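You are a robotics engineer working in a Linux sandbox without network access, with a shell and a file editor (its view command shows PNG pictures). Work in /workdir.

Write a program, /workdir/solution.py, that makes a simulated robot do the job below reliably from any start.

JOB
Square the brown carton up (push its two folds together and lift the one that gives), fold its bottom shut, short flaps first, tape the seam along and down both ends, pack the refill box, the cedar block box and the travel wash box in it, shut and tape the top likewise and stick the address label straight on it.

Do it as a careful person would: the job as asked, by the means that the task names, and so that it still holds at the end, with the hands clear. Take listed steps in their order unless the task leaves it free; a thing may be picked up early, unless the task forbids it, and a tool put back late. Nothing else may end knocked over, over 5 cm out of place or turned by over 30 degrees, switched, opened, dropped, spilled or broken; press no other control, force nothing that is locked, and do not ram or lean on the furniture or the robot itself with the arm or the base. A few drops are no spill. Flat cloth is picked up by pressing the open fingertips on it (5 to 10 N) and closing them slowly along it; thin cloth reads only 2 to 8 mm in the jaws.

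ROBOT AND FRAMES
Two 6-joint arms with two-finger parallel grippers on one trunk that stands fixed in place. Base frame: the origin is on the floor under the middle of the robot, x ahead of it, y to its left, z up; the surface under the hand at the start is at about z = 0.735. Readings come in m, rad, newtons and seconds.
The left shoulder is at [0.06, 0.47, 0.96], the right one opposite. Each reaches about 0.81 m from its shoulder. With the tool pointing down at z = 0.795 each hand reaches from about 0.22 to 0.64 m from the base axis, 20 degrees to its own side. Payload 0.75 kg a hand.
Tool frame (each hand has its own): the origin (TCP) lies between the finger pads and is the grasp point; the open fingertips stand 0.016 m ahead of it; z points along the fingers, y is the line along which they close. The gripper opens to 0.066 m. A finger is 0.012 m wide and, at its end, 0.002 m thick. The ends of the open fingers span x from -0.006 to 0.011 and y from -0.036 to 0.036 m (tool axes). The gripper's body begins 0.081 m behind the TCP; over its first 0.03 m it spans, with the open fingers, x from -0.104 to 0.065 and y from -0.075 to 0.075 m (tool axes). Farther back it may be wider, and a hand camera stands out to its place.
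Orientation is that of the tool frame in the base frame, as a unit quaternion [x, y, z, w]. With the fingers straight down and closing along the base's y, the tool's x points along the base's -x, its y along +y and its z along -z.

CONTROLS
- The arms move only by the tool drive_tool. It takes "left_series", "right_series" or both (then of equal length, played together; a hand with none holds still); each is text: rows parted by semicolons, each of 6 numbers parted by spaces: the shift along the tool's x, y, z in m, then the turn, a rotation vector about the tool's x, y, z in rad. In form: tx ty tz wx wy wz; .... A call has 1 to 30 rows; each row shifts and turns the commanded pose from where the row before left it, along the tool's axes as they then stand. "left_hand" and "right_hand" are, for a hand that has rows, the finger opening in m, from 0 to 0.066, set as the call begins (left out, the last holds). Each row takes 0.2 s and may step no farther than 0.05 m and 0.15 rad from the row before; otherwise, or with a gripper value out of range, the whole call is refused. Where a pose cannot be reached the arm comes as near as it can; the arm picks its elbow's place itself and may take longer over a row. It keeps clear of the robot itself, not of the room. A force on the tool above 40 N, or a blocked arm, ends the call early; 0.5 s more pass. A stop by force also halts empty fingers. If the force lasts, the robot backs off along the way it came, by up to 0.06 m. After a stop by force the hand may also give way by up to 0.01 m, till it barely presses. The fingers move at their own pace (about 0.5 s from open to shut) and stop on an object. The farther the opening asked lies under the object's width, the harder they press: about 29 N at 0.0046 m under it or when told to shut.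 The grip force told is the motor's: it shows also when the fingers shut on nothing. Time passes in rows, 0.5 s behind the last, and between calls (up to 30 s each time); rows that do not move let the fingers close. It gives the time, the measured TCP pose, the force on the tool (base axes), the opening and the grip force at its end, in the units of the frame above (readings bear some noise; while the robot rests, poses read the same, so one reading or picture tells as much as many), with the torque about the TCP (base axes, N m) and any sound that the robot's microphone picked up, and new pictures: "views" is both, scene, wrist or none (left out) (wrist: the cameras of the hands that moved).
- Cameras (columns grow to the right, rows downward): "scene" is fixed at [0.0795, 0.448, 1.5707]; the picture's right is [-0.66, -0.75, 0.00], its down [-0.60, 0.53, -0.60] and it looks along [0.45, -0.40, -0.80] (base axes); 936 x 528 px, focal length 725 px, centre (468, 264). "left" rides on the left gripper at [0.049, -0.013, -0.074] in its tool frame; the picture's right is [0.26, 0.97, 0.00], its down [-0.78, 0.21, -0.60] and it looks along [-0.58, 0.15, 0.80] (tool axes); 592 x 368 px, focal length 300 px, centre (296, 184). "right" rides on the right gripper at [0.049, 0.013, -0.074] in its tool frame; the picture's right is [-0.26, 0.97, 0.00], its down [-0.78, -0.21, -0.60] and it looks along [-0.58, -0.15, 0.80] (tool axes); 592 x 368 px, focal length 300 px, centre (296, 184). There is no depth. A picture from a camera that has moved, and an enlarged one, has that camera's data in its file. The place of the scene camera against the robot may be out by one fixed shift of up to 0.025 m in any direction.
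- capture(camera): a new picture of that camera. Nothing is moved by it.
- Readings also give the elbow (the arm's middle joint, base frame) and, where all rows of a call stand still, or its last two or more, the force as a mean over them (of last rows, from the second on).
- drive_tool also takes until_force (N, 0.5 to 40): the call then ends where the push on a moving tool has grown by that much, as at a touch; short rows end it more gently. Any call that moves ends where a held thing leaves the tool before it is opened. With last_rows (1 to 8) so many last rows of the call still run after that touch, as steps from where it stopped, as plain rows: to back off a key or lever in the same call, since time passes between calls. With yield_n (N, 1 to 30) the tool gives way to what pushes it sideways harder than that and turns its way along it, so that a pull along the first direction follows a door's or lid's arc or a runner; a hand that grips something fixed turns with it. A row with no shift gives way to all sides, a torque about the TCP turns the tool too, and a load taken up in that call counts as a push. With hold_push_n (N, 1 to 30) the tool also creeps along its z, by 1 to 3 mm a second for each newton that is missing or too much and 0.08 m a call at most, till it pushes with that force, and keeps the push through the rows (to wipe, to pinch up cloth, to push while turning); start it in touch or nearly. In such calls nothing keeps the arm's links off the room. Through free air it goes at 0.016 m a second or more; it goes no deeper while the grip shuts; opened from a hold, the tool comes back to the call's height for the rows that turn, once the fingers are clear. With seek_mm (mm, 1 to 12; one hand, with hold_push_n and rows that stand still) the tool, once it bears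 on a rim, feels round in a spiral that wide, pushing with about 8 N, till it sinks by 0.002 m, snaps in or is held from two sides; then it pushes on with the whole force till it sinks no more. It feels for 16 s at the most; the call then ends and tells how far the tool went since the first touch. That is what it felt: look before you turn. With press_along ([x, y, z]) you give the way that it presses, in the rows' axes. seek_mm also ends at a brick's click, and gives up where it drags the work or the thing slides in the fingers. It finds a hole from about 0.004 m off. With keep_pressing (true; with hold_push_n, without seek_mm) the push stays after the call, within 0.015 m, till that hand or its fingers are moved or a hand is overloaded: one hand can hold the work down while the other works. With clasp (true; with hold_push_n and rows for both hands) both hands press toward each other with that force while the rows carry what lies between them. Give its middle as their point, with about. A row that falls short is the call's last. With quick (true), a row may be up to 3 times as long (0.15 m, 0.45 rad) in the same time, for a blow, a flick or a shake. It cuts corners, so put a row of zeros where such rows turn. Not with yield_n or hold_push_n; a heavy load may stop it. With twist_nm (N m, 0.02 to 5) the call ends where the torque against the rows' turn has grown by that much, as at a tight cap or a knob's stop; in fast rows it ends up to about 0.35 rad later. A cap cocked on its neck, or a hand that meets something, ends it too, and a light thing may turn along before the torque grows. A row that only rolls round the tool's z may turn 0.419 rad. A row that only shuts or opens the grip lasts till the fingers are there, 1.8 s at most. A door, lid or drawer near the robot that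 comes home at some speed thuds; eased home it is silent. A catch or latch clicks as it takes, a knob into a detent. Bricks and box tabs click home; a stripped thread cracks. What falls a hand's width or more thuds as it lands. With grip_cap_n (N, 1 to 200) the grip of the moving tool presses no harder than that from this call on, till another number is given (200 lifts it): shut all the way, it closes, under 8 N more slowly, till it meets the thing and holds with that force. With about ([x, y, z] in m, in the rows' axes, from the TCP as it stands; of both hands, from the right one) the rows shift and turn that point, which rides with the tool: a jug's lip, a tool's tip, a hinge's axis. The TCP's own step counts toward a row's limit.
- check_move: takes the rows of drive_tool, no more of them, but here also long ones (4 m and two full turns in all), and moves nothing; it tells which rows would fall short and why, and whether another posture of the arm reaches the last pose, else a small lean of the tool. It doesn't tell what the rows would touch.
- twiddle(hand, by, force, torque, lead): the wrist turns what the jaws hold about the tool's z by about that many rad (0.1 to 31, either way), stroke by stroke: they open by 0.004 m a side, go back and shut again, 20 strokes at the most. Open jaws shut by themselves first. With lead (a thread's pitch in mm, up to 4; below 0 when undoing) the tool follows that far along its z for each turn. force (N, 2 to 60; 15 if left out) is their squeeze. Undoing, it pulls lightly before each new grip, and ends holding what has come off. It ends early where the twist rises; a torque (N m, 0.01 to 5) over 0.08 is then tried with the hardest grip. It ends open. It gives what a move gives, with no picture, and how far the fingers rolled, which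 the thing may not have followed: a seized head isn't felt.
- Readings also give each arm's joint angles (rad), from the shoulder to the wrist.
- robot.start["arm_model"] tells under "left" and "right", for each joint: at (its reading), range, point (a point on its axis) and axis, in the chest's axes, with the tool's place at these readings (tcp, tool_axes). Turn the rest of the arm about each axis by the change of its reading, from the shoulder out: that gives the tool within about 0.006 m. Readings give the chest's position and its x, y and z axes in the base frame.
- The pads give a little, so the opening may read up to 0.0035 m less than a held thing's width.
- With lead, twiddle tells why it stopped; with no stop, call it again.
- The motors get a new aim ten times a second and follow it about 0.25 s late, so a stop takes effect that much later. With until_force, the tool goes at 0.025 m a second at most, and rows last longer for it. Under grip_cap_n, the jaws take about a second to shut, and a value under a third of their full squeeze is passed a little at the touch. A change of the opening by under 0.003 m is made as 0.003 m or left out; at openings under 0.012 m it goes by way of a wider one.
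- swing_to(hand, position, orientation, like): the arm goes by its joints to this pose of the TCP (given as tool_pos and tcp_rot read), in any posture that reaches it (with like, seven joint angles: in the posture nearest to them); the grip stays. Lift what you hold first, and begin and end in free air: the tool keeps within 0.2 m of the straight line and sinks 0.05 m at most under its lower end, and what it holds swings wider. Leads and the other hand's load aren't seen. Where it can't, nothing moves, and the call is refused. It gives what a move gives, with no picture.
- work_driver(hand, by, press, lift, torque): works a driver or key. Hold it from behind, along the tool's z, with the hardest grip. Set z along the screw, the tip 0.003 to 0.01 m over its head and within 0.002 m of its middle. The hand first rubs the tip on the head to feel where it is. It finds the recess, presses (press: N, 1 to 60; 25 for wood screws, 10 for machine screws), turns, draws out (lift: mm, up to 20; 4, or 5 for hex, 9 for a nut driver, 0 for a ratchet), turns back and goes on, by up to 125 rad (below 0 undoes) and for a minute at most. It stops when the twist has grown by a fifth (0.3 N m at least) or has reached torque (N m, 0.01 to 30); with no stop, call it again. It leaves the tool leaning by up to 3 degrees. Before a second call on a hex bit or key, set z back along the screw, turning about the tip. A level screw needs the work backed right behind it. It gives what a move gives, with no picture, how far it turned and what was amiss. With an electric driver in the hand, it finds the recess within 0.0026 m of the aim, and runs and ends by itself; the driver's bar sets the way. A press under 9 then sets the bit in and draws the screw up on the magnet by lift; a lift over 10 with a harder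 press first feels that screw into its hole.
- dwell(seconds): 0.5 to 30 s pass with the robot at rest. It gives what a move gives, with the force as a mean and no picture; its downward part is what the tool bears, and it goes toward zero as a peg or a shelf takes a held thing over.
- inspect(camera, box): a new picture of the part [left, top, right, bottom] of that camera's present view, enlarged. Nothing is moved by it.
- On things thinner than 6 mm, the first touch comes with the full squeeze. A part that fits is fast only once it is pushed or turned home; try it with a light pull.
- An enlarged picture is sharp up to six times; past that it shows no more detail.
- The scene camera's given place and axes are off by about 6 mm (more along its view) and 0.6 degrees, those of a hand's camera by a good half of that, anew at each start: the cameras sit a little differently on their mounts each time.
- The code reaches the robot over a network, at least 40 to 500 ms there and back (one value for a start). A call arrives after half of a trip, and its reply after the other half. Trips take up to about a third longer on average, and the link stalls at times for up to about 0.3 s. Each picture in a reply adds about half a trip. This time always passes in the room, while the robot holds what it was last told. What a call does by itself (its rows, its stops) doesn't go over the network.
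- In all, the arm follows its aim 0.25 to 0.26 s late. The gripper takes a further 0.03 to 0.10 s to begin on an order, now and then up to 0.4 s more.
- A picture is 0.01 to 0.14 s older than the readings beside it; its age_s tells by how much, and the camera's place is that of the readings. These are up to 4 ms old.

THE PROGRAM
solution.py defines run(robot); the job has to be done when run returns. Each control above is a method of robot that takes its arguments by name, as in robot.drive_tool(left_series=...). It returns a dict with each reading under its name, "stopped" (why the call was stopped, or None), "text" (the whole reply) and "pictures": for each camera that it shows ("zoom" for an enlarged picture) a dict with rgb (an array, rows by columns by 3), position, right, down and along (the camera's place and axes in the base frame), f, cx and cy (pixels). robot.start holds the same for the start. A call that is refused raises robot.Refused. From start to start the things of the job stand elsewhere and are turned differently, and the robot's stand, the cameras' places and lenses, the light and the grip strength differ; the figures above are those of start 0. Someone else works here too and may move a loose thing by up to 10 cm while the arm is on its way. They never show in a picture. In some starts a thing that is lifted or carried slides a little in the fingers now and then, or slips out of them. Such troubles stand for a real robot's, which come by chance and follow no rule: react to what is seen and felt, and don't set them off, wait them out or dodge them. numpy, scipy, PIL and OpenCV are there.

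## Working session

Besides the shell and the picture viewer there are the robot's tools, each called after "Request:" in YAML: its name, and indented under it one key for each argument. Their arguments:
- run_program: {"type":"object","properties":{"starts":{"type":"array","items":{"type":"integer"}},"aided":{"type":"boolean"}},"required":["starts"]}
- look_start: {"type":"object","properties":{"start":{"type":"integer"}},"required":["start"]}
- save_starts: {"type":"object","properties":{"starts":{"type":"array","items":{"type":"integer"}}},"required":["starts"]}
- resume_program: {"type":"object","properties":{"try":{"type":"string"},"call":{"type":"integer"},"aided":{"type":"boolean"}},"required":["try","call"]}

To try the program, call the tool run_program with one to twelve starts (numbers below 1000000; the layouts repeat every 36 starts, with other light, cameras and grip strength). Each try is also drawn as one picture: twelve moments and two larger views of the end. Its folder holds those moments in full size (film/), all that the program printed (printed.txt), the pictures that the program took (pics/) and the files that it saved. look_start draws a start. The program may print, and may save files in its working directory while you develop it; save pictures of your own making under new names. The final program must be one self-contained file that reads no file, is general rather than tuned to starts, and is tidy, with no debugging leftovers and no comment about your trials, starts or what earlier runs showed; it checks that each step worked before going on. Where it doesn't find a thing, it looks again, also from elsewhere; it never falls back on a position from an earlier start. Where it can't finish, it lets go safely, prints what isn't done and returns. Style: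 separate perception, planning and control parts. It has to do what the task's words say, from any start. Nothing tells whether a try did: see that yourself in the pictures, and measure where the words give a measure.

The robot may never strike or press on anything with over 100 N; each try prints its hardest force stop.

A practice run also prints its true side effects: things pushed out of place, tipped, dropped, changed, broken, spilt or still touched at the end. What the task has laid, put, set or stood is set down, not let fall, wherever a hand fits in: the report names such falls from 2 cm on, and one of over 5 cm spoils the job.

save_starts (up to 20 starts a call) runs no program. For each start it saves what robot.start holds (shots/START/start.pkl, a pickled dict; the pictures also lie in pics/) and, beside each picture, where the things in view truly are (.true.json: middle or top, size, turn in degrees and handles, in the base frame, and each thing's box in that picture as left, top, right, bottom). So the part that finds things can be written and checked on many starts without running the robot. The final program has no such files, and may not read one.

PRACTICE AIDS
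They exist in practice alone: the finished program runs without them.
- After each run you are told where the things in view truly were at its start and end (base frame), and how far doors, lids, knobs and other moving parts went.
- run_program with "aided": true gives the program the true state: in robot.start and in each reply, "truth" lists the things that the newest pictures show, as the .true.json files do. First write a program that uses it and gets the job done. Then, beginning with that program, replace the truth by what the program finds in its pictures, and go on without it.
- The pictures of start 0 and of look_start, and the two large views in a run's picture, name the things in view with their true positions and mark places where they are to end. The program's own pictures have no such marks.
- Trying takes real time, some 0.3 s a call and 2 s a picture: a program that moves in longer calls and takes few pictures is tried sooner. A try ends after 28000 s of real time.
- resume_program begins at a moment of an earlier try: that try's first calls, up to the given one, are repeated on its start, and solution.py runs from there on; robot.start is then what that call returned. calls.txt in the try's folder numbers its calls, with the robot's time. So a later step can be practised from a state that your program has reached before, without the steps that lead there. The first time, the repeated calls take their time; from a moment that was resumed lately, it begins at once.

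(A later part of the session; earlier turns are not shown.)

```bash
cd /workdir && ls && wc -l src/*
```

```text
aside
bak
build.py
dev
last.sh
pics
runs
shots
solution.py
src
start0
tmp
   173 src/a_base.py
   247 src/b_shapes.py
   557 src/c_vision.py
   152 src/d_plan.py
   381 src/e_poses.py
   415 src/f_control.py
  1025 src/g_steps.py
   184 src/z_job.py
  3134 total
```

```bash
cd /workdir && grep -n "REACHING_HOLDS\|def can_take\|def box_move\|joint_margin" src/*.py && cat tmp/far3.py
```

```text
src/a_base.py:158:def joint_margin(q):
src/d_plan.py:68:    def can_take(self, hand, pose, opening, obstacles, margin=0.003):
src/d_plan.py:71:        return (reach(hand, pose) < 0.593 and joint_margin(joints) > 0.1 and joints[4] > 0.25
src/e_poses.py:31:REACHING_HOLDS = (0, 0), (0.02, 0), (0.02, 12), (0.02, -12), (0.028, 18), (0.028, -18)
src/e_poses.py:219:    def can_take_gun(self, state):
src/e_poses.py:293:            margin = min(joint_margin(joints), 2 * joint_margin(sticking), np.abs(joints[:, 4]).min(), 0.25)
src/e_poses.py:347:    def box_move(self, name):
src/e_poses.py:350:        for (offset, skew), hand in itertools.product(REACHING_HOLDS, HANDS):
src/f_control.py:293:        if joint_margin(end) < 0:
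exec(open('/workdir/dev/core.py').read())
np.set_printoptions(precision=3,suppress=True)
for st in (vec(0.685,0.075,-1.676),vec(0.676,-0.067,1.588),vec(0.658,0,1.955),vec(0.693,0.069,3.0),vec(0.657,0.07,0.628)):
    out=[]
    for hand in HANDS:
      for half in (0,np.pi):
        for off,sk in ((0.02,0),(0.02,12),(0.02,-12),(0.028,18),(0.028,-18)):
          for g in MOVING_GRASPS:
            p=box_pose(st+vec(0,0,half),Grasp(*g[:2],off,0,sk)); r=max(reach(hand,p),reach(hand,shifted(p,0.06*Z)))
            if r<0.604:
                qs=[postures(hand,shifted(p,l*Z))[0] for l in (0,0.06)]
                out.append((r,hand,g.lean,g.roll,off,sk,min(joint_margin(q) for q in qs),min(q[4] for q in qs),float(room(hand,*arm_balls(hand,qs[0],WIDE_OPEN),list(FURNITURE)))))
    print(st,len(out))
    for o in sorted(out,key=lambda o:-min((0.593-o[0])*10,o[6]-0.1,o[7]-0.25,(o[8]-0.003)*10))[:3]: print('  r%.3f %s lean %d roll %d off %.3f sk %d jm %.2f q4 %.2f room %.3f'%o)
```

```bash
cd /workdir && cat src/a_base.py src/d_plan.py
```

```text
"""Erects, tapes, packs, shuts and labels a carton with a two-armed robot.

Parts: geometry and kinematics, perception, planning, control, and the job's steps.
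Lengths are in m and forces in N. Angles are in rad in the kinematics and the
estimator, and in degrees where a hand pose is described.
"""
import contextlib
import copy
import functools
import itertools
import re
from collections import Counter, namedtuple

import cv2
import numpy as np
from scipy.spatial.transform import Rotation

# ----------------------------------------------------------------------------
# Geometry and kinematics
# ----------------------------------------------------------------------------
X, Y, Z = np.eye(3)
ZERO = NO_FORCE = np.zeros(3)
TABLE, TABLE_NEAR_EDGE, TABLE_LEFT_EDGE = 0.735, 0.25, 0.6
HANDS = ("left", "right")
OTHER = {"left": "right", "right": "left"}
MIRROR = {"left": -1, "right": 1}
SHOULDER = {"left": np.array([0.06, 0.47, 0.96]), "right": np.array([0.06, -0.47, 0.96])}
UPPER_ARM, UPPER_ARM_BEND, FOREARM, HAND_LENGTH = 0.3059, 0.1958, 0.3, 0.1997
JOINT_LOW = np.array([-3.054, -1.815, 0.035, -3.054, -1.8326, -3.054])
JOINT_HIGH = np.array([3.054, 1.2217, 3.1067, 3.054, 2.199, 3.054])
FINGERTIP = 0.016
WIDE_OPEN = 0.066
COMPASS = np.array([[np.cos(a), np.sin(a), 0] for a in np.radians(np.arange(0, 360, 2))]).T

Pose = namedtuple("Pose", "p R")


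class Failed(Exception):
    """A step did not work."""


def vec(*values):
    return np.array(values, float)


def unit(v):
    return v / np.linalg.norm(v)


def flat(v):
    return v * vec(1, 1, 0)


def heading(yaw):
    return vec(np.cos(yaw), np.sin(yaw), 0)


def bearing(v):
    return np.arctan2(v[1], v[0])


def wrap(angle, period=2 * np.pi):
    return (angle + period / 2) % period - period / 2


def swing(start, toward, degrees):
    """The unit vector `start`, turned toward the perpendicular one."""
    return start * np.cos(np.radians(degrees)) + toward * np.sin(np.radians(degrees))


def spin(axis, angle):
    """Rotation about the axis 0, 1 or 2, for one angle or an array of them."""
    i, j = (axis + 1) % 3, (axis + 2) % 3
    out = np.zeros(np.shape(angle) + (3, 3))
    out[..., axis, axis] = 1
    out[..., i, i] = out[..., j, j] = np.cos(angle)
    out[..., j, i] = np.sin(angle)
    out[..., i, j] = -out[..., j, i]
    return out


def turn(rotation_vector):
    return cv2.Rodrigues(np.asarray(rotation_vector, float))[0]


def turn_between(first, second):
    """Rotation vector from one orientation to another, in the first one's axes."""
    return Rotation.from_matrix(first.T @ second).as_rotvec()


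def frame(z, x):
    """Orientation with the given z axis and its x axis nearest to the given one."""
    z = unit(z)
    x = unit(x - z * (x @ z))
    return np.column_stack([x, np.cross(z, x), z])


def tips_at(point, orientation):
    """Tool pose that has the middle between the fingertips at the point."""
    return Pose(point - FINGERTIP * orientation[:, 2], orientation)


def shifted(pose, shift):
    return Pose(pose.p + shift, pose.R)


def compose(outer, inner):
    return Pose(outer.p + outer.R @ inner.p, outer.R @ inner.R)


def footprint_gap(first, second):
    """Distance between two convex sets of points as seen from above; below zero if they overlap."""
    return ((second @ COMPASS).min(0) - (first @ COMPASS).max(0)).max()


def chain(hand, q):
    """Elbow, wrist and tool pose for one set of joint angles or an array of them."""
    q = np.moveaxis(q, -1, 0)
    side = MIRROR[hand]
    waist = spin(2, side * q[0])
    elbow = SHOULDER[hand] + UPPER_ARM * (waist @ spin(1, q[1] + UPPER_ARM_BEND))[..., 2]
    forearm = waist @ spin(1, q[1] + q[2])
    wrist = elbow + FOREARM * forearm[..., 2]
    tool = forearm @ spin(2, side * q[3]) @ spin(1, q[4]) @ spin(2, side * q[5])
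    return elbow, wrist, Pose(wrist + HAND_LENGTH * tool[..., 2], tool)


def tool_pose(hand, q):
    return chain(hand, q)[2]


def reach(hand, pose):
    """Distance from the shoulder to the wrist at this tool pose."""
    return np.linalg.norm(pose.p - HAND_LENGTH * pose.R[:, 2] - SHOULDER[hand])


def postures(hand, pose):
    """Joint angles for a pose with the wrist bent either way, stretched out if it is too far."""
    side = MIRROR[hand]
    to_wrist = pose.p - HAND_LENGTH * pose.R[:, 2] - SHOULDER[hand]
    cosine = (to_wrist @ to_wrist - UPPER_ARM ** 2 - FOREARM ** 2) / (2 * UPPER_ARM * FOREARM)
    bend = np.arccos(np.clip(cosine, -1, 0.9995))
    lean = (np.arctan2(np.hypot(*to_wrist[:2]), to_wrist[2])
            - np.arctan2(FOREARM * np.sin(bend), UPPER_ARM + FOREARM * np.cos(bend)))
    waist = bearing(to_wrist)
    m = (spin(2, waist) @ spin(1, lean + bend)).T @ pose.R
    pitch = np.arccos(np.clip(m[2, 2], -1, 1))
    first, last = np.arctan2(m[1, 2], m[0, 2]), np.arctan2(m[2, 1], -m[2, 0])
    arm = [side * waist, lean - UPPER_ARM_BEND, bend + UPPER_ARM_BEND]
    return [vec(*arm, side * first, pitch, side * last),
            vec(*arm, side * wrap(first + np.pi), -pitch, side * wrap(last + np.pi))]


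def nearest_posture(hand, pose, near):
    return min(postures(hand, pose), key=lambda q: np.abs(q - near).sum())


def joint_margin(q):
    return min((q - JOINT_LOW).min(), (JOINT_HIGH - q).min())


def jacobian(hand, q):
    """Shift of the TCP (upper rows) and turn of the tool (lower rows) for each joint."""
    side = MIRROR[hand]
    elbow, wrist, tool = chain(hand, q)
    forearm = spin(2, side * q[0]) @ spin(1, q[1] + q[2])
    across = forearm[:, 1]
    axes = np.array([side * Z, across, across, side * forearm[:, 2],
                     (forearm @ spin(2, side * q[3]))[:, 1], side * tool.R[:, 2]])
    points = np.array([SHOULDER[hand], SHOULDER[hand], elbow, wrist, wrist, wrist])
    return np.vstack([np.cross(axes, tool.p - points).T, axes.T])


# ----------------------------------------------------------------------------
# Planning: free ways for the arms, and places to look from
# ----------------------------------------------------------------------------
Obstacle = namedtuple("Obstacle", "pose low high")
BASE_FRAME = Pose(np.zeros(3), np.eye(3))
FURNITURE = [Obstacle(BASE_FRAME, vec(-2, -2, 0), vec(2, 2, TABLE)),
             Obstacle(BASE_FRAME, vec(-2, -2, 0), vec(0.17, 2, 0.82)),
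             Obstacle(BASE_FRAME, vec(-2, -2, 0), vec(2, -0.7, 3))]
SOUGHT_HEIGHT = {"leaflet": 0.27, "carton": 0.28, "gun": 0.11}
TABLE_PATCH = block(vec(0.2, 0.26, 0))[::2]
JOINT_COST = vec(1.5, 1.5, 1.2, 0.6, 0.8, 0.4)
HAND_CAMERA = {hand: Pose(vec(0.049, 0.013 * side, -0.074),
                          frame(vec(-0.58, -0.15 * side, 0.8), vec(-0.26 * side, 0.97, 0)))
               for hand, side in MIRROR.items()}


def joint_line(start, end, step):
    count = int(np.abs((end - start) * JOINT_COST).max() / step) + 1
    return np.linspace(start, end, count + 1)


def around(pose, corners):
    local = (corners - pose.p) @ pose.R
    return Obstacle(pose, local.min(0), local.max(0))


def room(hand, centres, radii, obstacles):
    """Least distance of an arm's balls from the obstacles, and of its hand from its own base."""
    centres, radii = centres[..., 2:, :], radii[2:]
    base = np.linalg.norm(centres - SHOULDER[hand] + 0.06 * Z, axis=-1) - 0.1
    gaps = [np.where(np.arange(len(radii)) > 7, base, 1)]
    for pose, low, high in obstacles:
        local = (centres - pose.p) @ pose.R
        outside = np.maximum(low - local, local - high)
        gaps.append(np.linalg.norm(np.maximum(outside, 0), axis=-1) + np.minimum(outside.max(-1), 0))
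    return (np.min(gaps, 0) - radii).min(-1)


class Planner:
    def __init__(self, world, arms):
        self.world, self.arms = world, arms
        self.random = np.random.default_rng(2)

    def obstacles(self, ignore):
        found = list(FURNITURE)
        for name, region in self.world.sought.items():
            height = SOUGHT_HEIGHT.get(name, 0.08)
            found.append(Obstacle(BASE_FRAME, *np.c_[region.x, region.y, (0, TABLE + height)]))
        for name in sorted(self.world.known.difference(ignore)):
            pose, corners = self.world.place(name), self.world.corners(name)
            if name == "leaflet":
                face = Pose((corners[0] + corners[2]) / 2, frame(corners[1] - corners[0], pose.R[:, 0]))
                found.append(Obstacle(face, vec(-0.21, 0, 0), vec(0.21, 0.3, 0.297)))
            elif name == "gun":
                found += [around(pose, pose.p + part @ pose.R.T) for part in self.world.things[name].pieces]
            else:
                found.append(around(pose, corners))
        return found

    def clearance(self, hand, joints, ignore=(), opening=None):
        """Least distance of an arm, and of what it holds, from everything else, for each posture."""
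        arm, other = self.arms[hand], self.arms[OTHER[hand]]
        centres, radii = arm_balls(hand, np.atleast_2d(joints), opening or arm.opening, arm.held)
        others, sizes = arm_balls(other.hand, other.joints, other.opening, other.held)
        apart = (np.linalg.norm(centres[:, :, None] - others, axis=-1) - sizes).min(-1) - radii
        return np.minimum(room(hand, centres, radii, self.obstacles(ignore)), apart.min(-1) - 0.01)

    def can_take(self, hand, pose, opening, obstacles, margin=0.003):
        """Whether an arm by itself can comfortably take a pose."""
        joints = postures(hand, pose)[0]
        return (reach(hand, pose) < 0.593 and joint_margin(joints) > 0.1 and joints[4] > 0.25
                and room(hand, *arm_balls(hand, joints, opening), obstacles) > margin)

    def over_table(self, hand, joints):
        """How far what a hand holds keeps from the table's edges, where it could fall to the floor."""
        held = self.arms[hand].held
        if not len(held):
            return np.ones(len(joints))
        middle = arm_balls(hand, joints, 0, held)[0][:, -len(held):].mean(1)
        return np.minimum(middle[:, 0] - TABLE_NEAR_EDGE, TABLE_LEFT_EDGE - middle[:, 1]) - 0.04

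    def route(self, hand, start, end, ignore=()):
        """Postures between which the arm may move by its joints, the last one being `end`."""
        def clearance(joints):
            return self.clearance(hand, joints, ignore)[:, None]

        def both(joints):
            return np.c_[clearance(joints), self.over_table(hand, joints)]

        for gaps, spread in ((both, 0.3), (both, 0.5), (clearance, 0.5), (clearance, 0.8)):
            stops = self.try_route(start, end, gaps, spread)
            if stops:
                return stops
        raise Failed(f"there is no free way for the {hand} arm")

    def try_route(self, start, end, gaps, spread, margin=0.035):
        """A way through up to two random postures on which all gaps stay over the margin, but for near its ends."""
        ends = np.array([start, end])
        tight = gaps(ends) - 0.004

        def free(first, second):
            line = joint_line(first, second, 0.05)
            away = np.abs((line[:, None] - ends) * JOINT_COST).max(-1, keepdims=True)
            return bool((gaps(line) > np.minimum((tight + 0.06 * away).min(1), margin)).all())

        def length(*stops):
            return np.linalg.norm(np.diff(stops, axis=0) * JOINT_COST, axis=1).sum()

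        if free(start, end):
            return [end]
        share = np.clip(self.random.uniform(-0.3, 1.3, (600, 1)), 0, 1)
        scatter = self.random.normal(0, spread, (600, 6)) * self.random.uniform(0.3, 1, (600, 1))
        vias = np.clip(start + share * (end - start) + scatter, JOINT_LOW + 0.3, JOINT_HIGH - 0.3)
        if min(start[4], end[4]) > 0:
            vias[:, 4] = np.maximum(vias[:, 4], 0.25)
        firsts, lasts = [], []
        for via in sorted(vias[(gaps(vias) > margin).all(1)], key=lambda via: length(start, via, end))[:150]:
            reached, leads = free(start, via), free(via, end)
            if reached and leads:
                return [via, end]
            firsts += [via] * reached
            lasts += [via] * leads
        pairs = sorted(itertools.product(firsts[:12], lasts[:12]), key=lambda pair: length(start, *pair, end))
        return next(([*pair, end] for pair in pairs if free(*pair)), None)

    def viewpoint(self, hand, points, near, distance, loose, side):
        """A free posture, as like `near` as may be, in which the hand's camera shows the points from that side."""
        mount = HAND_CAMERA[hand]

        def cost(joints):
            tool = tool_pose(hand, joints)
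            local = ((points - tool.p[:, None]) @ tool.R - mount.p) @ mount.R
            depth = np.maximum(local[..., 2], 0.02)
            across, down = local[..., 0] / depth, local[..., 1] / depth
            beyond = (np.maximum(np.abs(across) - 0.8, 0) + np.maximum(-down - 0.5, 0)
                      + np.maximum(down + 0.15 - 0.35 * ramp(-np.abs(across), -0.4, -0.2), 0))
            sight = tool.p + tool.R @ mount.p - points.mean(0)
            aside = np.linalg.norm(side) - sight @ side / np.linalg.norm(sight, axis=1)
            return (12 * aside + 18 * np.minimum(beyond, 1.5).mean(1) + 3 * np.log(depth.mean(1) / distance) ** 2
                    + np.square((joints - near) * JOINT_COST).sum(1) / loose
                    + 300 * np.maximum(0.045 - self.clearance(hand, joints, opening=WIDE_OPEN), 0)
                    + 20 * np.maximum(0.3 - joints[:, 4] * np.sign(near[4]), 0))

        best = near[None]
        for spread in np.geomspace(0.6, 0.04, 9):
            tried = best[self.random.integers(len(best), size=250)] + self.random.normal(0, spread, (250, 6))
            tried = np.clip(np.vstack([best, tried]), JOINT_LOW + vec(0.15, 0.15, 0.55, 0.15, 0.15, 0.15),
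                            JOINT_HIGH - 0.15)
            best = tried[np.argsort(cost(tried))[:15]]
        return best[0]
```

```bash
cd /workdir && cat src/e_poses.py
```

```text
# ----------------------------------------------------------------------------
# Planning: hand poses for each piece of work
# ----------------------------------------------------------------------------
DOWN = frame(-Z, -X)
PARKED = {"left": Pose(vec(0.27, 0.6, 1.08), DOWN), "right": Pose(vec(0.26, -0.55, 1.1), DOWN)}
# Where the standing carton is worked on (x, y, yaw): both arms reach all of its seam there.
WORK_SPOT = {"bottom up": vec(0.345, -0.035, np.radians(-34.5)), "upright": vec(0.355, 0, np.radians(-33))}
LEFT_FOLD, RIGHT_FOLD = -0.11, 0.26
ROLLER_IN_HAND = GUN_IN_HAND.p + GUN_IN_HAND.R @ GUN_ROLLER
GUN_BALLS = [np.r_[GUN_IN_HAND.p + GUN_IN_HAND.R @ vec(x, y, 0), radius] for x, y, radius in (
    (0.035, 0.01, 0.062), (0.1, -0.02, 0.042), (0.135, -0.045, 0.036), (-0.125, -0.017, 0.03))]
GUN_HANDLE = 0.023

# How the gun is held by the end of its handle, so that it can hang: the tool's lean, and which way it faces.
Hang = namedtuple("Hang", "lean side")
HANG_POINT, HANG_LENGTH = vec(-0.122, -0.017, 0), 0.2755
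HANGING_BALLS = (0.06, 0.05), (0.15, 0.08), (0.235, 0.055)

# How the carton is clasped: how far from the middle of its long walls, and the fingers' slew and pitch against them.
# Steep fingers slide on the walls, so the last clasp only pushes the carton to where another one can take it.
Clasp = namedtuple("Clasp", "along slew pitch", defaults=(10,))
MIDDLE_CLASPS = [Clasp(0, 0), Clasp(0, 4), Clasp(0, 8)]
ALL_CLASPS = MIDDLE_CLASPS + [Clasp(0.02, 8), Clasp(0.04, 8), Clasp(0.05, 8, 45)]

# How a box is held: the tool's lean along it and across it, how far the tips are behind its middle, how far they
# are raised, and how far the jaws stand askew.
Grasp = namedtuple("Grasp", "lean roll offset rise skew", defaults=(0, 0))
MOVING_GRASPS = sorted((Grasp(lean, roll, 0) for lean in range(-35, 56, 5) for roll in range(-20, 21, 5)),
                       key=lambda grasp: abs(grasp.lean - 15) + 2.5 * abs(grasp.roll))
# Offset and skew, from the surest hold to those that reach farthest.
REACHING_HOLDS = (0, 0), (0.02, 0), (0.02, 12), (0.02, -12), (0.028, 18), (0.028, -18)
# How a box goes in: its grasp, the place of the gripper's rail along the carton, and the boxes that it rests on.
Packing = namedtuple("Packing", "grasp rail upon")
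PACKING = {"refill box": Packing(Grasp(-5, 0, -0.025), -0.022, ()),
           "travel wash box": Packing(Grasp(22, 0, 0.008), 0.012, ()),
           "cedar block box": Packing(Grasp(15, 0, 0), -0.028, ("refill box", "travel wash box"))}
# How the label is taken: the tool's pitch, which of its sides is up, and the wrist's posture.
LabelHold = namedtuple("LabelHold", "pitch side flipped")
LABEL_DEPTH, LABEL_LIFT, LABEL_WAIT, LABEL_ACROSS = 0.019, 0.1, 0.12, -0.031


def chisel(inward, tilt, x_near, lean=0):
    """Points down and by `tilt` along `inward`, closes in that plane, and leans toward its x by `lean`."""
    side = np.cross(Z, inward)
    return frame(swing(-Z, inward, tilt), side * np.sign(side @ x_near)) @ spin(1, -np.radians(lean))


def slanted(forward, lean):
    """Points down and by `lean` along `forward`, and closes across that plane."""
    return frame(swing(-Z, forward, lean), -forward)


def backed_off(pose, distance):
    return shifted(pose, -distance * pose.R[:, 2])


def box_pose(state, grasp):
    """The tool's pose on a box that lies at (x, y, yaw)."""
    forward, roll = heading(state[2]), np.radians(grasp.roll)
    tips = vec(state[0], state[1], TABLE + 0.014 + 0.012 * abs(np.sin(roll)) + grasp.rise) - grasp.offset * forward
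    return tips_at(tips, slanted(heading(state[2] + np.radians(grasp.skew)), grasp.lean) @ spin(0, roll))


def gun_grasp(place, lean=35):
    """The tool's pose on the handle of the lying gun."""
    forward = place.R[:, 0]
    pointing = swing(-Z, forward, lean)
    return Pose(place.p + place.R @ vec(-0.058, -0.017, GUN_HEIGHT) + 0.008 * pointing, frame(pointing, forward))


def hang_grasp(gun, hold, raised=0):
    """The tool's pose on the end of the handle of a gun with these axes, which is raised about its other end."""
    forward = unit(flat(gun.R[:, 0]))
    arc = HANG_LENGTH * (swing(-forward, Z, raised) + forward) + GUN_HEIGHT * (swing(Z, forward, raised) - Z)
    return Pose(gun.p + gun.R @ HANG_POINT + arc, frame(swing(-Z, forward, hold.lean), hold.side * forward))


def label_grasp(place, hold, depth, height):
    """The tool's pose with its tips `depth` past the free edge of the label and `height` over it."""
    forward, side = place.R[:, 0], place.R[:, 1]
    tips = place.p + (depth - LABEL_SIZE[0] / 2) * forward + (LABEL_HEIGHT + height) * Z
    return tips_at(tips, frame(swing(forward, -Z, hold.pitch), -hold.side * side))


class Site:
    """The carton's axes on the table, and hand poses that are given in them."""

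    def __init__(self, state, stance="lying"):
        self.state, self.stance = vec(*state[:3]), stance
        self.centre, self.along = vec(state[0], state[1], TABLE), heading(state[2])
        self.across = np.cross(Z, self.along)
        self.short_hinge = carton_middle(stance) + SHORT_HINGE
        self.long_hinge = carton_middle(stance) + LONG_HINGE
        self.top = self.long_hinge + CARD

    def at(self, along, across, height):
        return self.centre + along * self.along + across * self.across + height * Z

    def local(self, point):
        return (point - self.centre) @ np.column_stack([self.along, self.across, Z])

    def area(self, along, across):
        return np.array([self.at(a, b, 0) for a in along for b in across])

    def solid(self):
        """The standing carton, with its long flaps half shut, as an obstacle."""
        half = vec(HALF_LENGTH + CARD, HALF_WIDTH + CARD, self.top + 0.05)
        return Obstacle(Pose(self.centre, spin(2, self.state[2])), -half, half)

    def toward(self, other, share):
        return Site(self.state + share * (other.state - self.state), self.stance)

    def drag_finger(self, hand, height, drawn_to=None):
        """The shut fingers on top of the flat carton, near the fold on their own side and clear of the platform."""
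        along = LEFT_FOLD + 0.03 if hand == "left" else RIGHT_FOLD - 0.03
        across = np.clip((0.3 - self.at(along, 0, 0)[0]) / self.across[0], -0.045, 0.05)
        tips = (drawn_to or self).at(along, across, height)
        return tips_at(tips, slanted(unit(flat(tips - SHOULDER[hand])), 8))

    def fold_finger(self, hand, along, height, tilt=25):
        """On a fold of the flat carton: the shut left fingers, or the outer one of the open right hand."""
        inward = -MIRROR[hand] * self.along
        spread = WIDE_OPEN / 2 * swing(inward, Z, tilt) * (hand == "right")
        return tips_at(self.at(along, 0, height) + spread, chisel(inward, tilt, -X))

    def flap_pinch(self, hinge, pitch, lean=28):
        """On the middle of a long flap that points to the robot at a pitch of 0, and up at 90."""
        to_hinge = swing(self.across, -Z, pitch)
        return Pose(hinge - 0.053 * to_hinge, frame(swing(to_hinge, self.along, lean), -self.along))

    def short_flap_pad(self, hand, angle, radius, gap, tilt, opening):
        """The pad of the outer finger on the outside of a short flap that is folded by `angle`."""
        inward = -MIRROR[hand] * self.along
        pad = (self.at(MIRROR[hand] * (HALF_LENGTH + CARD / 2), 0, self.short_hinge)
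               + radius * swing(Z, inward, angle) + gap * swing(-inward, Z, angle))
        return tips_at(pad + opening / 2 * swing(inward, Z, tilt), self.over_end(hand, tilt))

    def over_end(self, hand, tilt):
        return chisel(-MIRROR[hand] * self.along, tilt, -MIRROR[hand] * self.across, 13 * (hand == "right"))

    def astride_end(self, hand, inset, height):
        """The open fingers astride an end wall."""
        tips = self.at(MIRROR[hand] * (HALF_LENGTH + CARD / 2 - inset), 0.012, self.short_hinge + height)
        return tips_at(tips, self.over_end(hand, 0))

    def end_pinch(self, side, angle):
        """On the near end of the front (-1) or back (1) long flap, which is folded by `angle`."""
        flap = swing(Z, -side * self.across, angle)
        tips = self.at(0.021 - HALF_LENGTH, side * (HALF_WIDTH + CARD / 2), self.long_hinge) + 0.05 * flap
        return tips_at(tips, frame(swing(-flap, self.along, 67), flap))

    def long_flap_press(self, side, angle, height=0.0):
        """The shut right fingers on the front (-1) or back (1) long flap."""
        inward = -side * self.across
        tips = (self.at(0.03, side * HALF_WIDTH, self.long_hinge + height) + 0.055 * swing(Z, inward, angle)
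                + CARD * swing(-inward, Z, angle))
        return tips_at(tips, chisel(self.across, 12, self.along, 5))

    def astride_seam(self, along, across, height, lean=35):
        """The left hand from the near end, one finger on each long flap."""
        return tips_at(self.at(along, across, self.top + height), frame(swing(-Z, self.along, lean), self.along))

    def side_hold(self, along, across, height):
        """The left hand from behind the carton, out of the tape gun's way."""
        return tips_at(self.at(along, across, self.top + height), frame(swing(-Z, -self.across, 45), Z))

    def roller(self, gun, along, across, height, lean, roll):
        """The hand that holds the gun, by its roller's place; the handle leans back by `lean`, aside by `roll`."""
        forward, back = swing(-Z, -self.along, lean), swing(self.along, -Z, lean)
        orientation = turn(np.radians(roll) * back) @ frame(np.cross(forward, back), forward) @ gun.R.T
        roller = self.at(along, across, self.top + height)
        return Pose(roller - orientation @ (gun.p + gun.R @ GUN_ROLLER), orientation)

    def clasp(self, hand, hold, height, turned, gap=0.0):
        """Shut fingers on a long wall, rolled with the carton."""
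        inward = MIRROR[hand] * self.across
        pointing = swing(MIRROR[hand] * swing(self.across, -self.along, hold.slew), -Z, hold.pitch)
        roll = np.radians(MIRROR[hand] * (turned + (88 if hand == "left" else -92)))
        return tips_at(self.at(hold.along, 0, height) - (HALF_WIDTH + CARD + gap) * inward,
                       frame(pointing, -Z) @ spin(2, roll))

    def inside(self, slew, lean, along, height):
        """The left hand along the open carton's diagonal, given by the middle of the gripper's rail."""
        orientation = slanted(swing(self.along, -self.across, slew), lean)
        return Pose(self.at(along, 0, height) + 0.091 * orientation[:, 2], orientation)

    def label_hold(self, hold, along, height):
        """The right hand with the label over the front flap; it is centred at an `along` of zero."""
        tips = self.at(along + LABEL_SIZE[0] / 2 - LABEL_DEPTH, LABEL_ACROSS, self.top + height)
        return tips_at(tips, frame(swing(-self.along, -Z, 28), hold.side * self.across))


class Layout:
    """Decides where the things have to lie for the work, and how to take them."""

    def __init__(self, world, planner):
        self.world, self.estimate, self.planner = world, world.estimate, planner

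    def others(self, *names):
        return [self.world.corners(name) for name in sorted(self.world.known.difference(names))]

    def gun_place(self, home):
        """The place nearest to its home where the gun can be taken beside the standing carton."""
        stance = "upright" if self.world.carton.stance == "upright" else "bottom up"
        obstacles = self.planner.obstacles(["gun", "carton"]) + [Site(WORK_SPOT[stance], stance).solid()]
        gun, others = tape_gun(), self.others("gun", "carton", "flat carton")
        shifts = itertools.product(np.arange(-0.06, 0.061, 0.01), np.arange(-0.1, 0.011, 0.01),
                                   np.radians(np.arange(-15, 16, 5)))
        for shift in sorted(shifts, key=lambda shift: np.linalg.norm(vec(1, 1, 0.15) * shift)):
            state = home + shift
            corners, moved = gun.corners(state), np.linalg.norm(shift) > 1e-3
            if moved and (corners[:, 0].min() < TABLE_NEAR_EDGE or corners[:, 1].min() < -0.67
                          or min(footprint_gap(corners, other) for other in others) < 0.02):
                continue
            if self.planner.can_take("right", gun_grasp(gun.pose(state)), 0.055, obstacles[1:], 0.015):
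                return state
        return home

    def can_take_gun(self, state):
        """Whether the gun, in this state, can be taken in the way in which it is used."""
        gun, obstacles = self.world.things["gun"], self.planner.obstacles(["gun"])[1:]
        return gun.level and gun.rest == 0 and all(
            self.planner.can_take("right", shifted(gun_grasp(gun.pose(state)), lift * Z), 0.055, obstacles, 0.008)
            for lift in (0, 0.06, 0.17))

    def hang_holds(self, state, place):
        """The hold for lifting the fallen gun by its handle's end, the lift, and the hold for laying it at a place."""
        obstacles, gun = self.planner.obstacles(["gun"]), self.world.things["gun"]
        here, there = gun.own_axes(state), tape_gun().own_axes(place)
        leans, inward = (0, 15, -15, 30, -30, 45, -45), unit(flat(SHOULDER["right"] - here.p))

        def free(poses):
            joints = np.array([postures("right", pose)[0] for pose in poses])
            return np.abs(np.diff(joints, axis=0)).max() < 1.5 and all(
                self.planner.can_take("right", pose, 0.05, obstacles) for pose in poses)

        for pull, lean, side in itertools.product((0, 0.08, 0.16), leans, (1, -1)):
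            take, lift = Hang(lean, side), 0.34 * Z + pull * inward
            if free([shifted(hang_grasp(here, take), share * lift) for share in np.linspace(0, 1, 5)]):
                for lay in (Hang(lean, side * np.sign(here.R[2, 2])) for lean in leans):
                    if free([shifted(hang_grasp(there, lay, 90), 0.05 * Z)]
                            + [hang_grasp(there, lay, angle) for angle in range(90, -1, -18)]):
                        return take, lift, lay
        return None

    def gun_slide(self, place):
        """The hand's pose on top of the fallen gun's roll, and a free shift after which the gun can be taken."""
        gun, here, obstacles = self.world.things["gun"], self.estimate["gun"], self.planner.obstacles(["gun"])
        axes, others = gun.own_axes(here), self.others("gun")
        top = axes.p + axes.R @ GUN_ROLL + GUN_HEIGHT * Z
        pose = tips_at(top, slanted(unit(flat(top - SHOULDER["right"])), 5))

        def gap(shift):
            corners = gun.corners(here + shift)
            return min([0.015, corners[:, 0].min() - TABLE_NEAR_EDGE, corners[:, 1].min() + 0.68]
                       + [footprint_gap(corners, other) for other in others])

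        shifts = [vec(x, y, 0) for x, y in itertools.product(np.arange(-0.18, 0.181, 0.03), repeat=2)]
        for shift in sorted(shifts, key=np.linalg.norm):
            ends = pose, shifted(pose, shift)
            if (min(gap(0.5 * shift), gap(shift)) >= gap(ZERO)
                    and all(self.planner.can_take("right", end, 0.05, obstacles) for end in ends)
                    and all(self.can_take_gun(state) or self.hang_holds(state, place)
                            for state in (here + 0.6 * shift, here + shift))):
                return pose, shift
        raise Failed("the tape gun lies out of reach")

    def toppling(self):
        """The hand, and its poses, for pushing the gun over from its edge; onto its proper side if there is room."""
        gun = self.world.things["gun"].own_axes(self.estimate["gun"])
        obstacles, top = self.planner.obstacles(["gun"]), gun.p + gun.R @ GUN_ROLL + 0.028 * Z
        for side, hand, lean, slew in itertools.product((-1, 1), HANDS[::-1], (0, 20, 40), (0, 0.8, -0.8, 1.6, -1.6)):
            way = side * unit(flat(gun.R[:, 2]))
            orientation = slanted(heading(bearing(top - SHOULDER[hand]) + slew), lean)
            poses = [tips_at(top + along * way + lift * Z, orientation)
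                     for along, lift in ((-0.06, 0.08), (-0.06, 0), (0.035, 0), (0.02, 0.08))]
            if all(self.planner.can_take(hand, pose, 0, obstacles) for pose in poses) and all(
                    footprint_gap(self.world.corners("gun") + 0.07 * way, other) > 0 for other in self.others("gun")):
                return hand, poses
        raise Failed("the tape gun stands where it cannot be pushed over")

    def label_hold(self):
        """The flattest way of taking the label that leaves the hand room and lets it reach the carton."""
        obstacles, place = self.planner.obstacles(["label"]), self.world.place("label")
        site = Site(self.estimate["carton"], "upright")

        def merit(hold):
            stops = ((-0.02, 0.06), (-0.015, 0.01), (LABEL_DEPTH, 0), (0, LABEL_LIFT))
            poses = [label_grasp(place, hold, *stop) for stop in stops]
            joints = np.array([postures("right", pose)[hold.flipped] for pose in poses])
            sticking = np.array([postures("right", site.label_hold(hold, 0, up))[0] for up in (0.01, LABEL_WAIT)])
            free = min(room("right", *arm_balls("right", joints, 0.02), obstacles).min(), 0.012)
            margin = min(joint_margin(joints), 2 * joint_margin(sticking), np.abs(joints[:, 4]).min(), 0.25)
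            return 100 * free + 10 * margin - 0.01 * hold.pitch - 0.1 * hold.flipped + 0.02 * hold.side

        return max((LabelHold(*hold) for hold in itertools.product(range(16, 37, 4), (1, -1), (0, 1))), key=merit)

    def flat_place(self):
        """The nearest place for the flat carton at which both hands can work on its folds."""
        here, gun = self.estimate["flat carton"], self.world.corners("gun")
        places = [vec(*place) for place in itertools.product(
            np.arange(0.4, 0.461, 0.01), np.arange(0.03, 0.151, 0.01), np.radians(np.arange(-98, -83, 2)))]
        places.sort(key=lambda place: np.linalg.norm(vec(1, 1, 0.2) * (place - here)))
        obstacles = self.planner.obstacles(["flat carton", *BOX_SIZES])[len(FURNITURE):]
        for place in places:
            site = Site(place)
            finger = postures("right", site.fold_finger("right", RIGHT_FOLD + 0.016, 0))[0]
            if (footprint_gap(site.area((0, RIGHT_FOLD), (-0.14, 0.14)), gun) > 0.015
                    and room("right", *arm_balls("right", finger, WIDE_OPEN), obstacles) > 0.004):
                return place
        return places[0]

    def work_areas(self):
        """The parts of the table that have to be free of boxes, each with its margin."""
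        upright = Site(WORK_SPOT["upright"])
        areas = [(Site(spot).area((-0.113, 0.113), (-0.078, 0.078)), 0.04) for spot in WORK_SPOT.values()]
        areas.append((upright.area((-0.04, 0.04), (0, 0.2)), 0.02))
        if "flat carton" in self.world.known:
            place = self.flat_place()
            swept = np.vstack([self.world.corners("flat carton"), self.world.things["flat carton"].corners(place)])
            areas += [(swept, 0.012), (Site(place).area((LEFT_FOLD - 0.08, 0), (-0.035, 0.035)), 0.01)]
        return areas

    def in_the_way(self, name):
        corners = self.world.corners(name)
        return any(footprint_gap(corners, area) < margin for area, margin in self.work_areas())

    def box_holds(self, hand, state, grasps, obstacles):
        """The box's states, seen from either end, and the grasps in which a hand can take it."""
        for grasp in grasps:
            ends = [state + vec(0, 0, half) for half in (0, np.pi)]
            for end in sorted(ends, key=lambda end: abs(postures(hand, box_pose(end, grasp))[0][5])):
                pose = box_pose(end, grasp)
                if all(self.planner.can_take(hand, shifted(pose, lift * Z), WIDE_OPEN, obstacles)
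                       for lift in (0, 0.06)):
                    yield end, grasp

    def packing_obstacles(self, name):
        if "carton" in self.world.known:
            return self.planner.obstacles([name])
        return self.planner.obstacles([name, "flat carton"]) + [Site(WORK_SPOT["upright"], "upright").solid()]

    def packing_hold(self, name):
        grasps = [PACKING[name].grasp] * self.world.things[name].level
        return next(self.box_holds("left", self.estimate[name], grasps, self.packing_obstacles(name)), None)

    def box_move(self, name):
        """The hand, the box's state, the grasp and the new place for carrying a box elsewhere, if there are any."""
        obstacles = self.planner.obstacles([name])
        for (offset, skew), hand in itertools.product(REACHING_HOLDS, HANDS):
            grasps = [Grasp(*grasp[:2], offset, self.world.things[name].rise, skew) for grasp in MOVING_GRASPS]
            holds = list(self.box_holds(hand, self.estimate[name], grasps, obstacles))
            for end, grasp in holds[::len(holds) // 10 + 1]:
                place = self.box_place(name, hand, end, grasp._replace(rise=0))
                if place is not None:
                    return hand, end, grasp, place
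        return None

    def box_place(self, name, hand, state, grasp):
        """A free place for a box: one to pack it from, or one to pass it on to the left hand."""
        obstacles, box = self.planner.obstacles([name]), self.world.things[name]
        if hand == "left":
            areas = self.work_areas() + [(corners, 0.04) for corners in self.others(name, "flat carton")]
            next_grasps, next_obstacles = [PACKING[name].grasp], self.packing_obstacles(name)
        else:
            areas = [(corners, 0.005) for corners in self.others(name)]
            next_grasps, next_obstacles = MOVING_GRASPS[::3], obstacles
        places = [vec(*place) for place in itertools.product(
            np.arange(0.3, 0.61, 0.02), np.arange(-0.1, 0.51, 0.02), np.radians(np.arange(-120, 121, 15)))]
        for place in sorted(places, key=lambda place: np.linalg.norm(place[:2] - state[:2])
                            + 0.05 * abs(wrap(place[2] - state[2]))):
            corners, outward = box.corners(place), unit(flat(place - SHOULDER["left"]))
            if (corners[:, 0].min() > TABLE_NEAR_EDGE + 0.025
                    and all(footprint_gap(corners, area) > margin + 0.015 for area, margin in areas)
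                    and all(self.planner.can_take(hand, shifted(box_pose(place, grasp), lift * Z), WIDE_OPEN, obstacles)
                            for lift in (0, 0.06))
                    and all(any(self.box_holds("left", place + spare * outward, next_grasps, next_obstacles))
                            for spare in (0.015, -0.015))):
                return place
        return None
```

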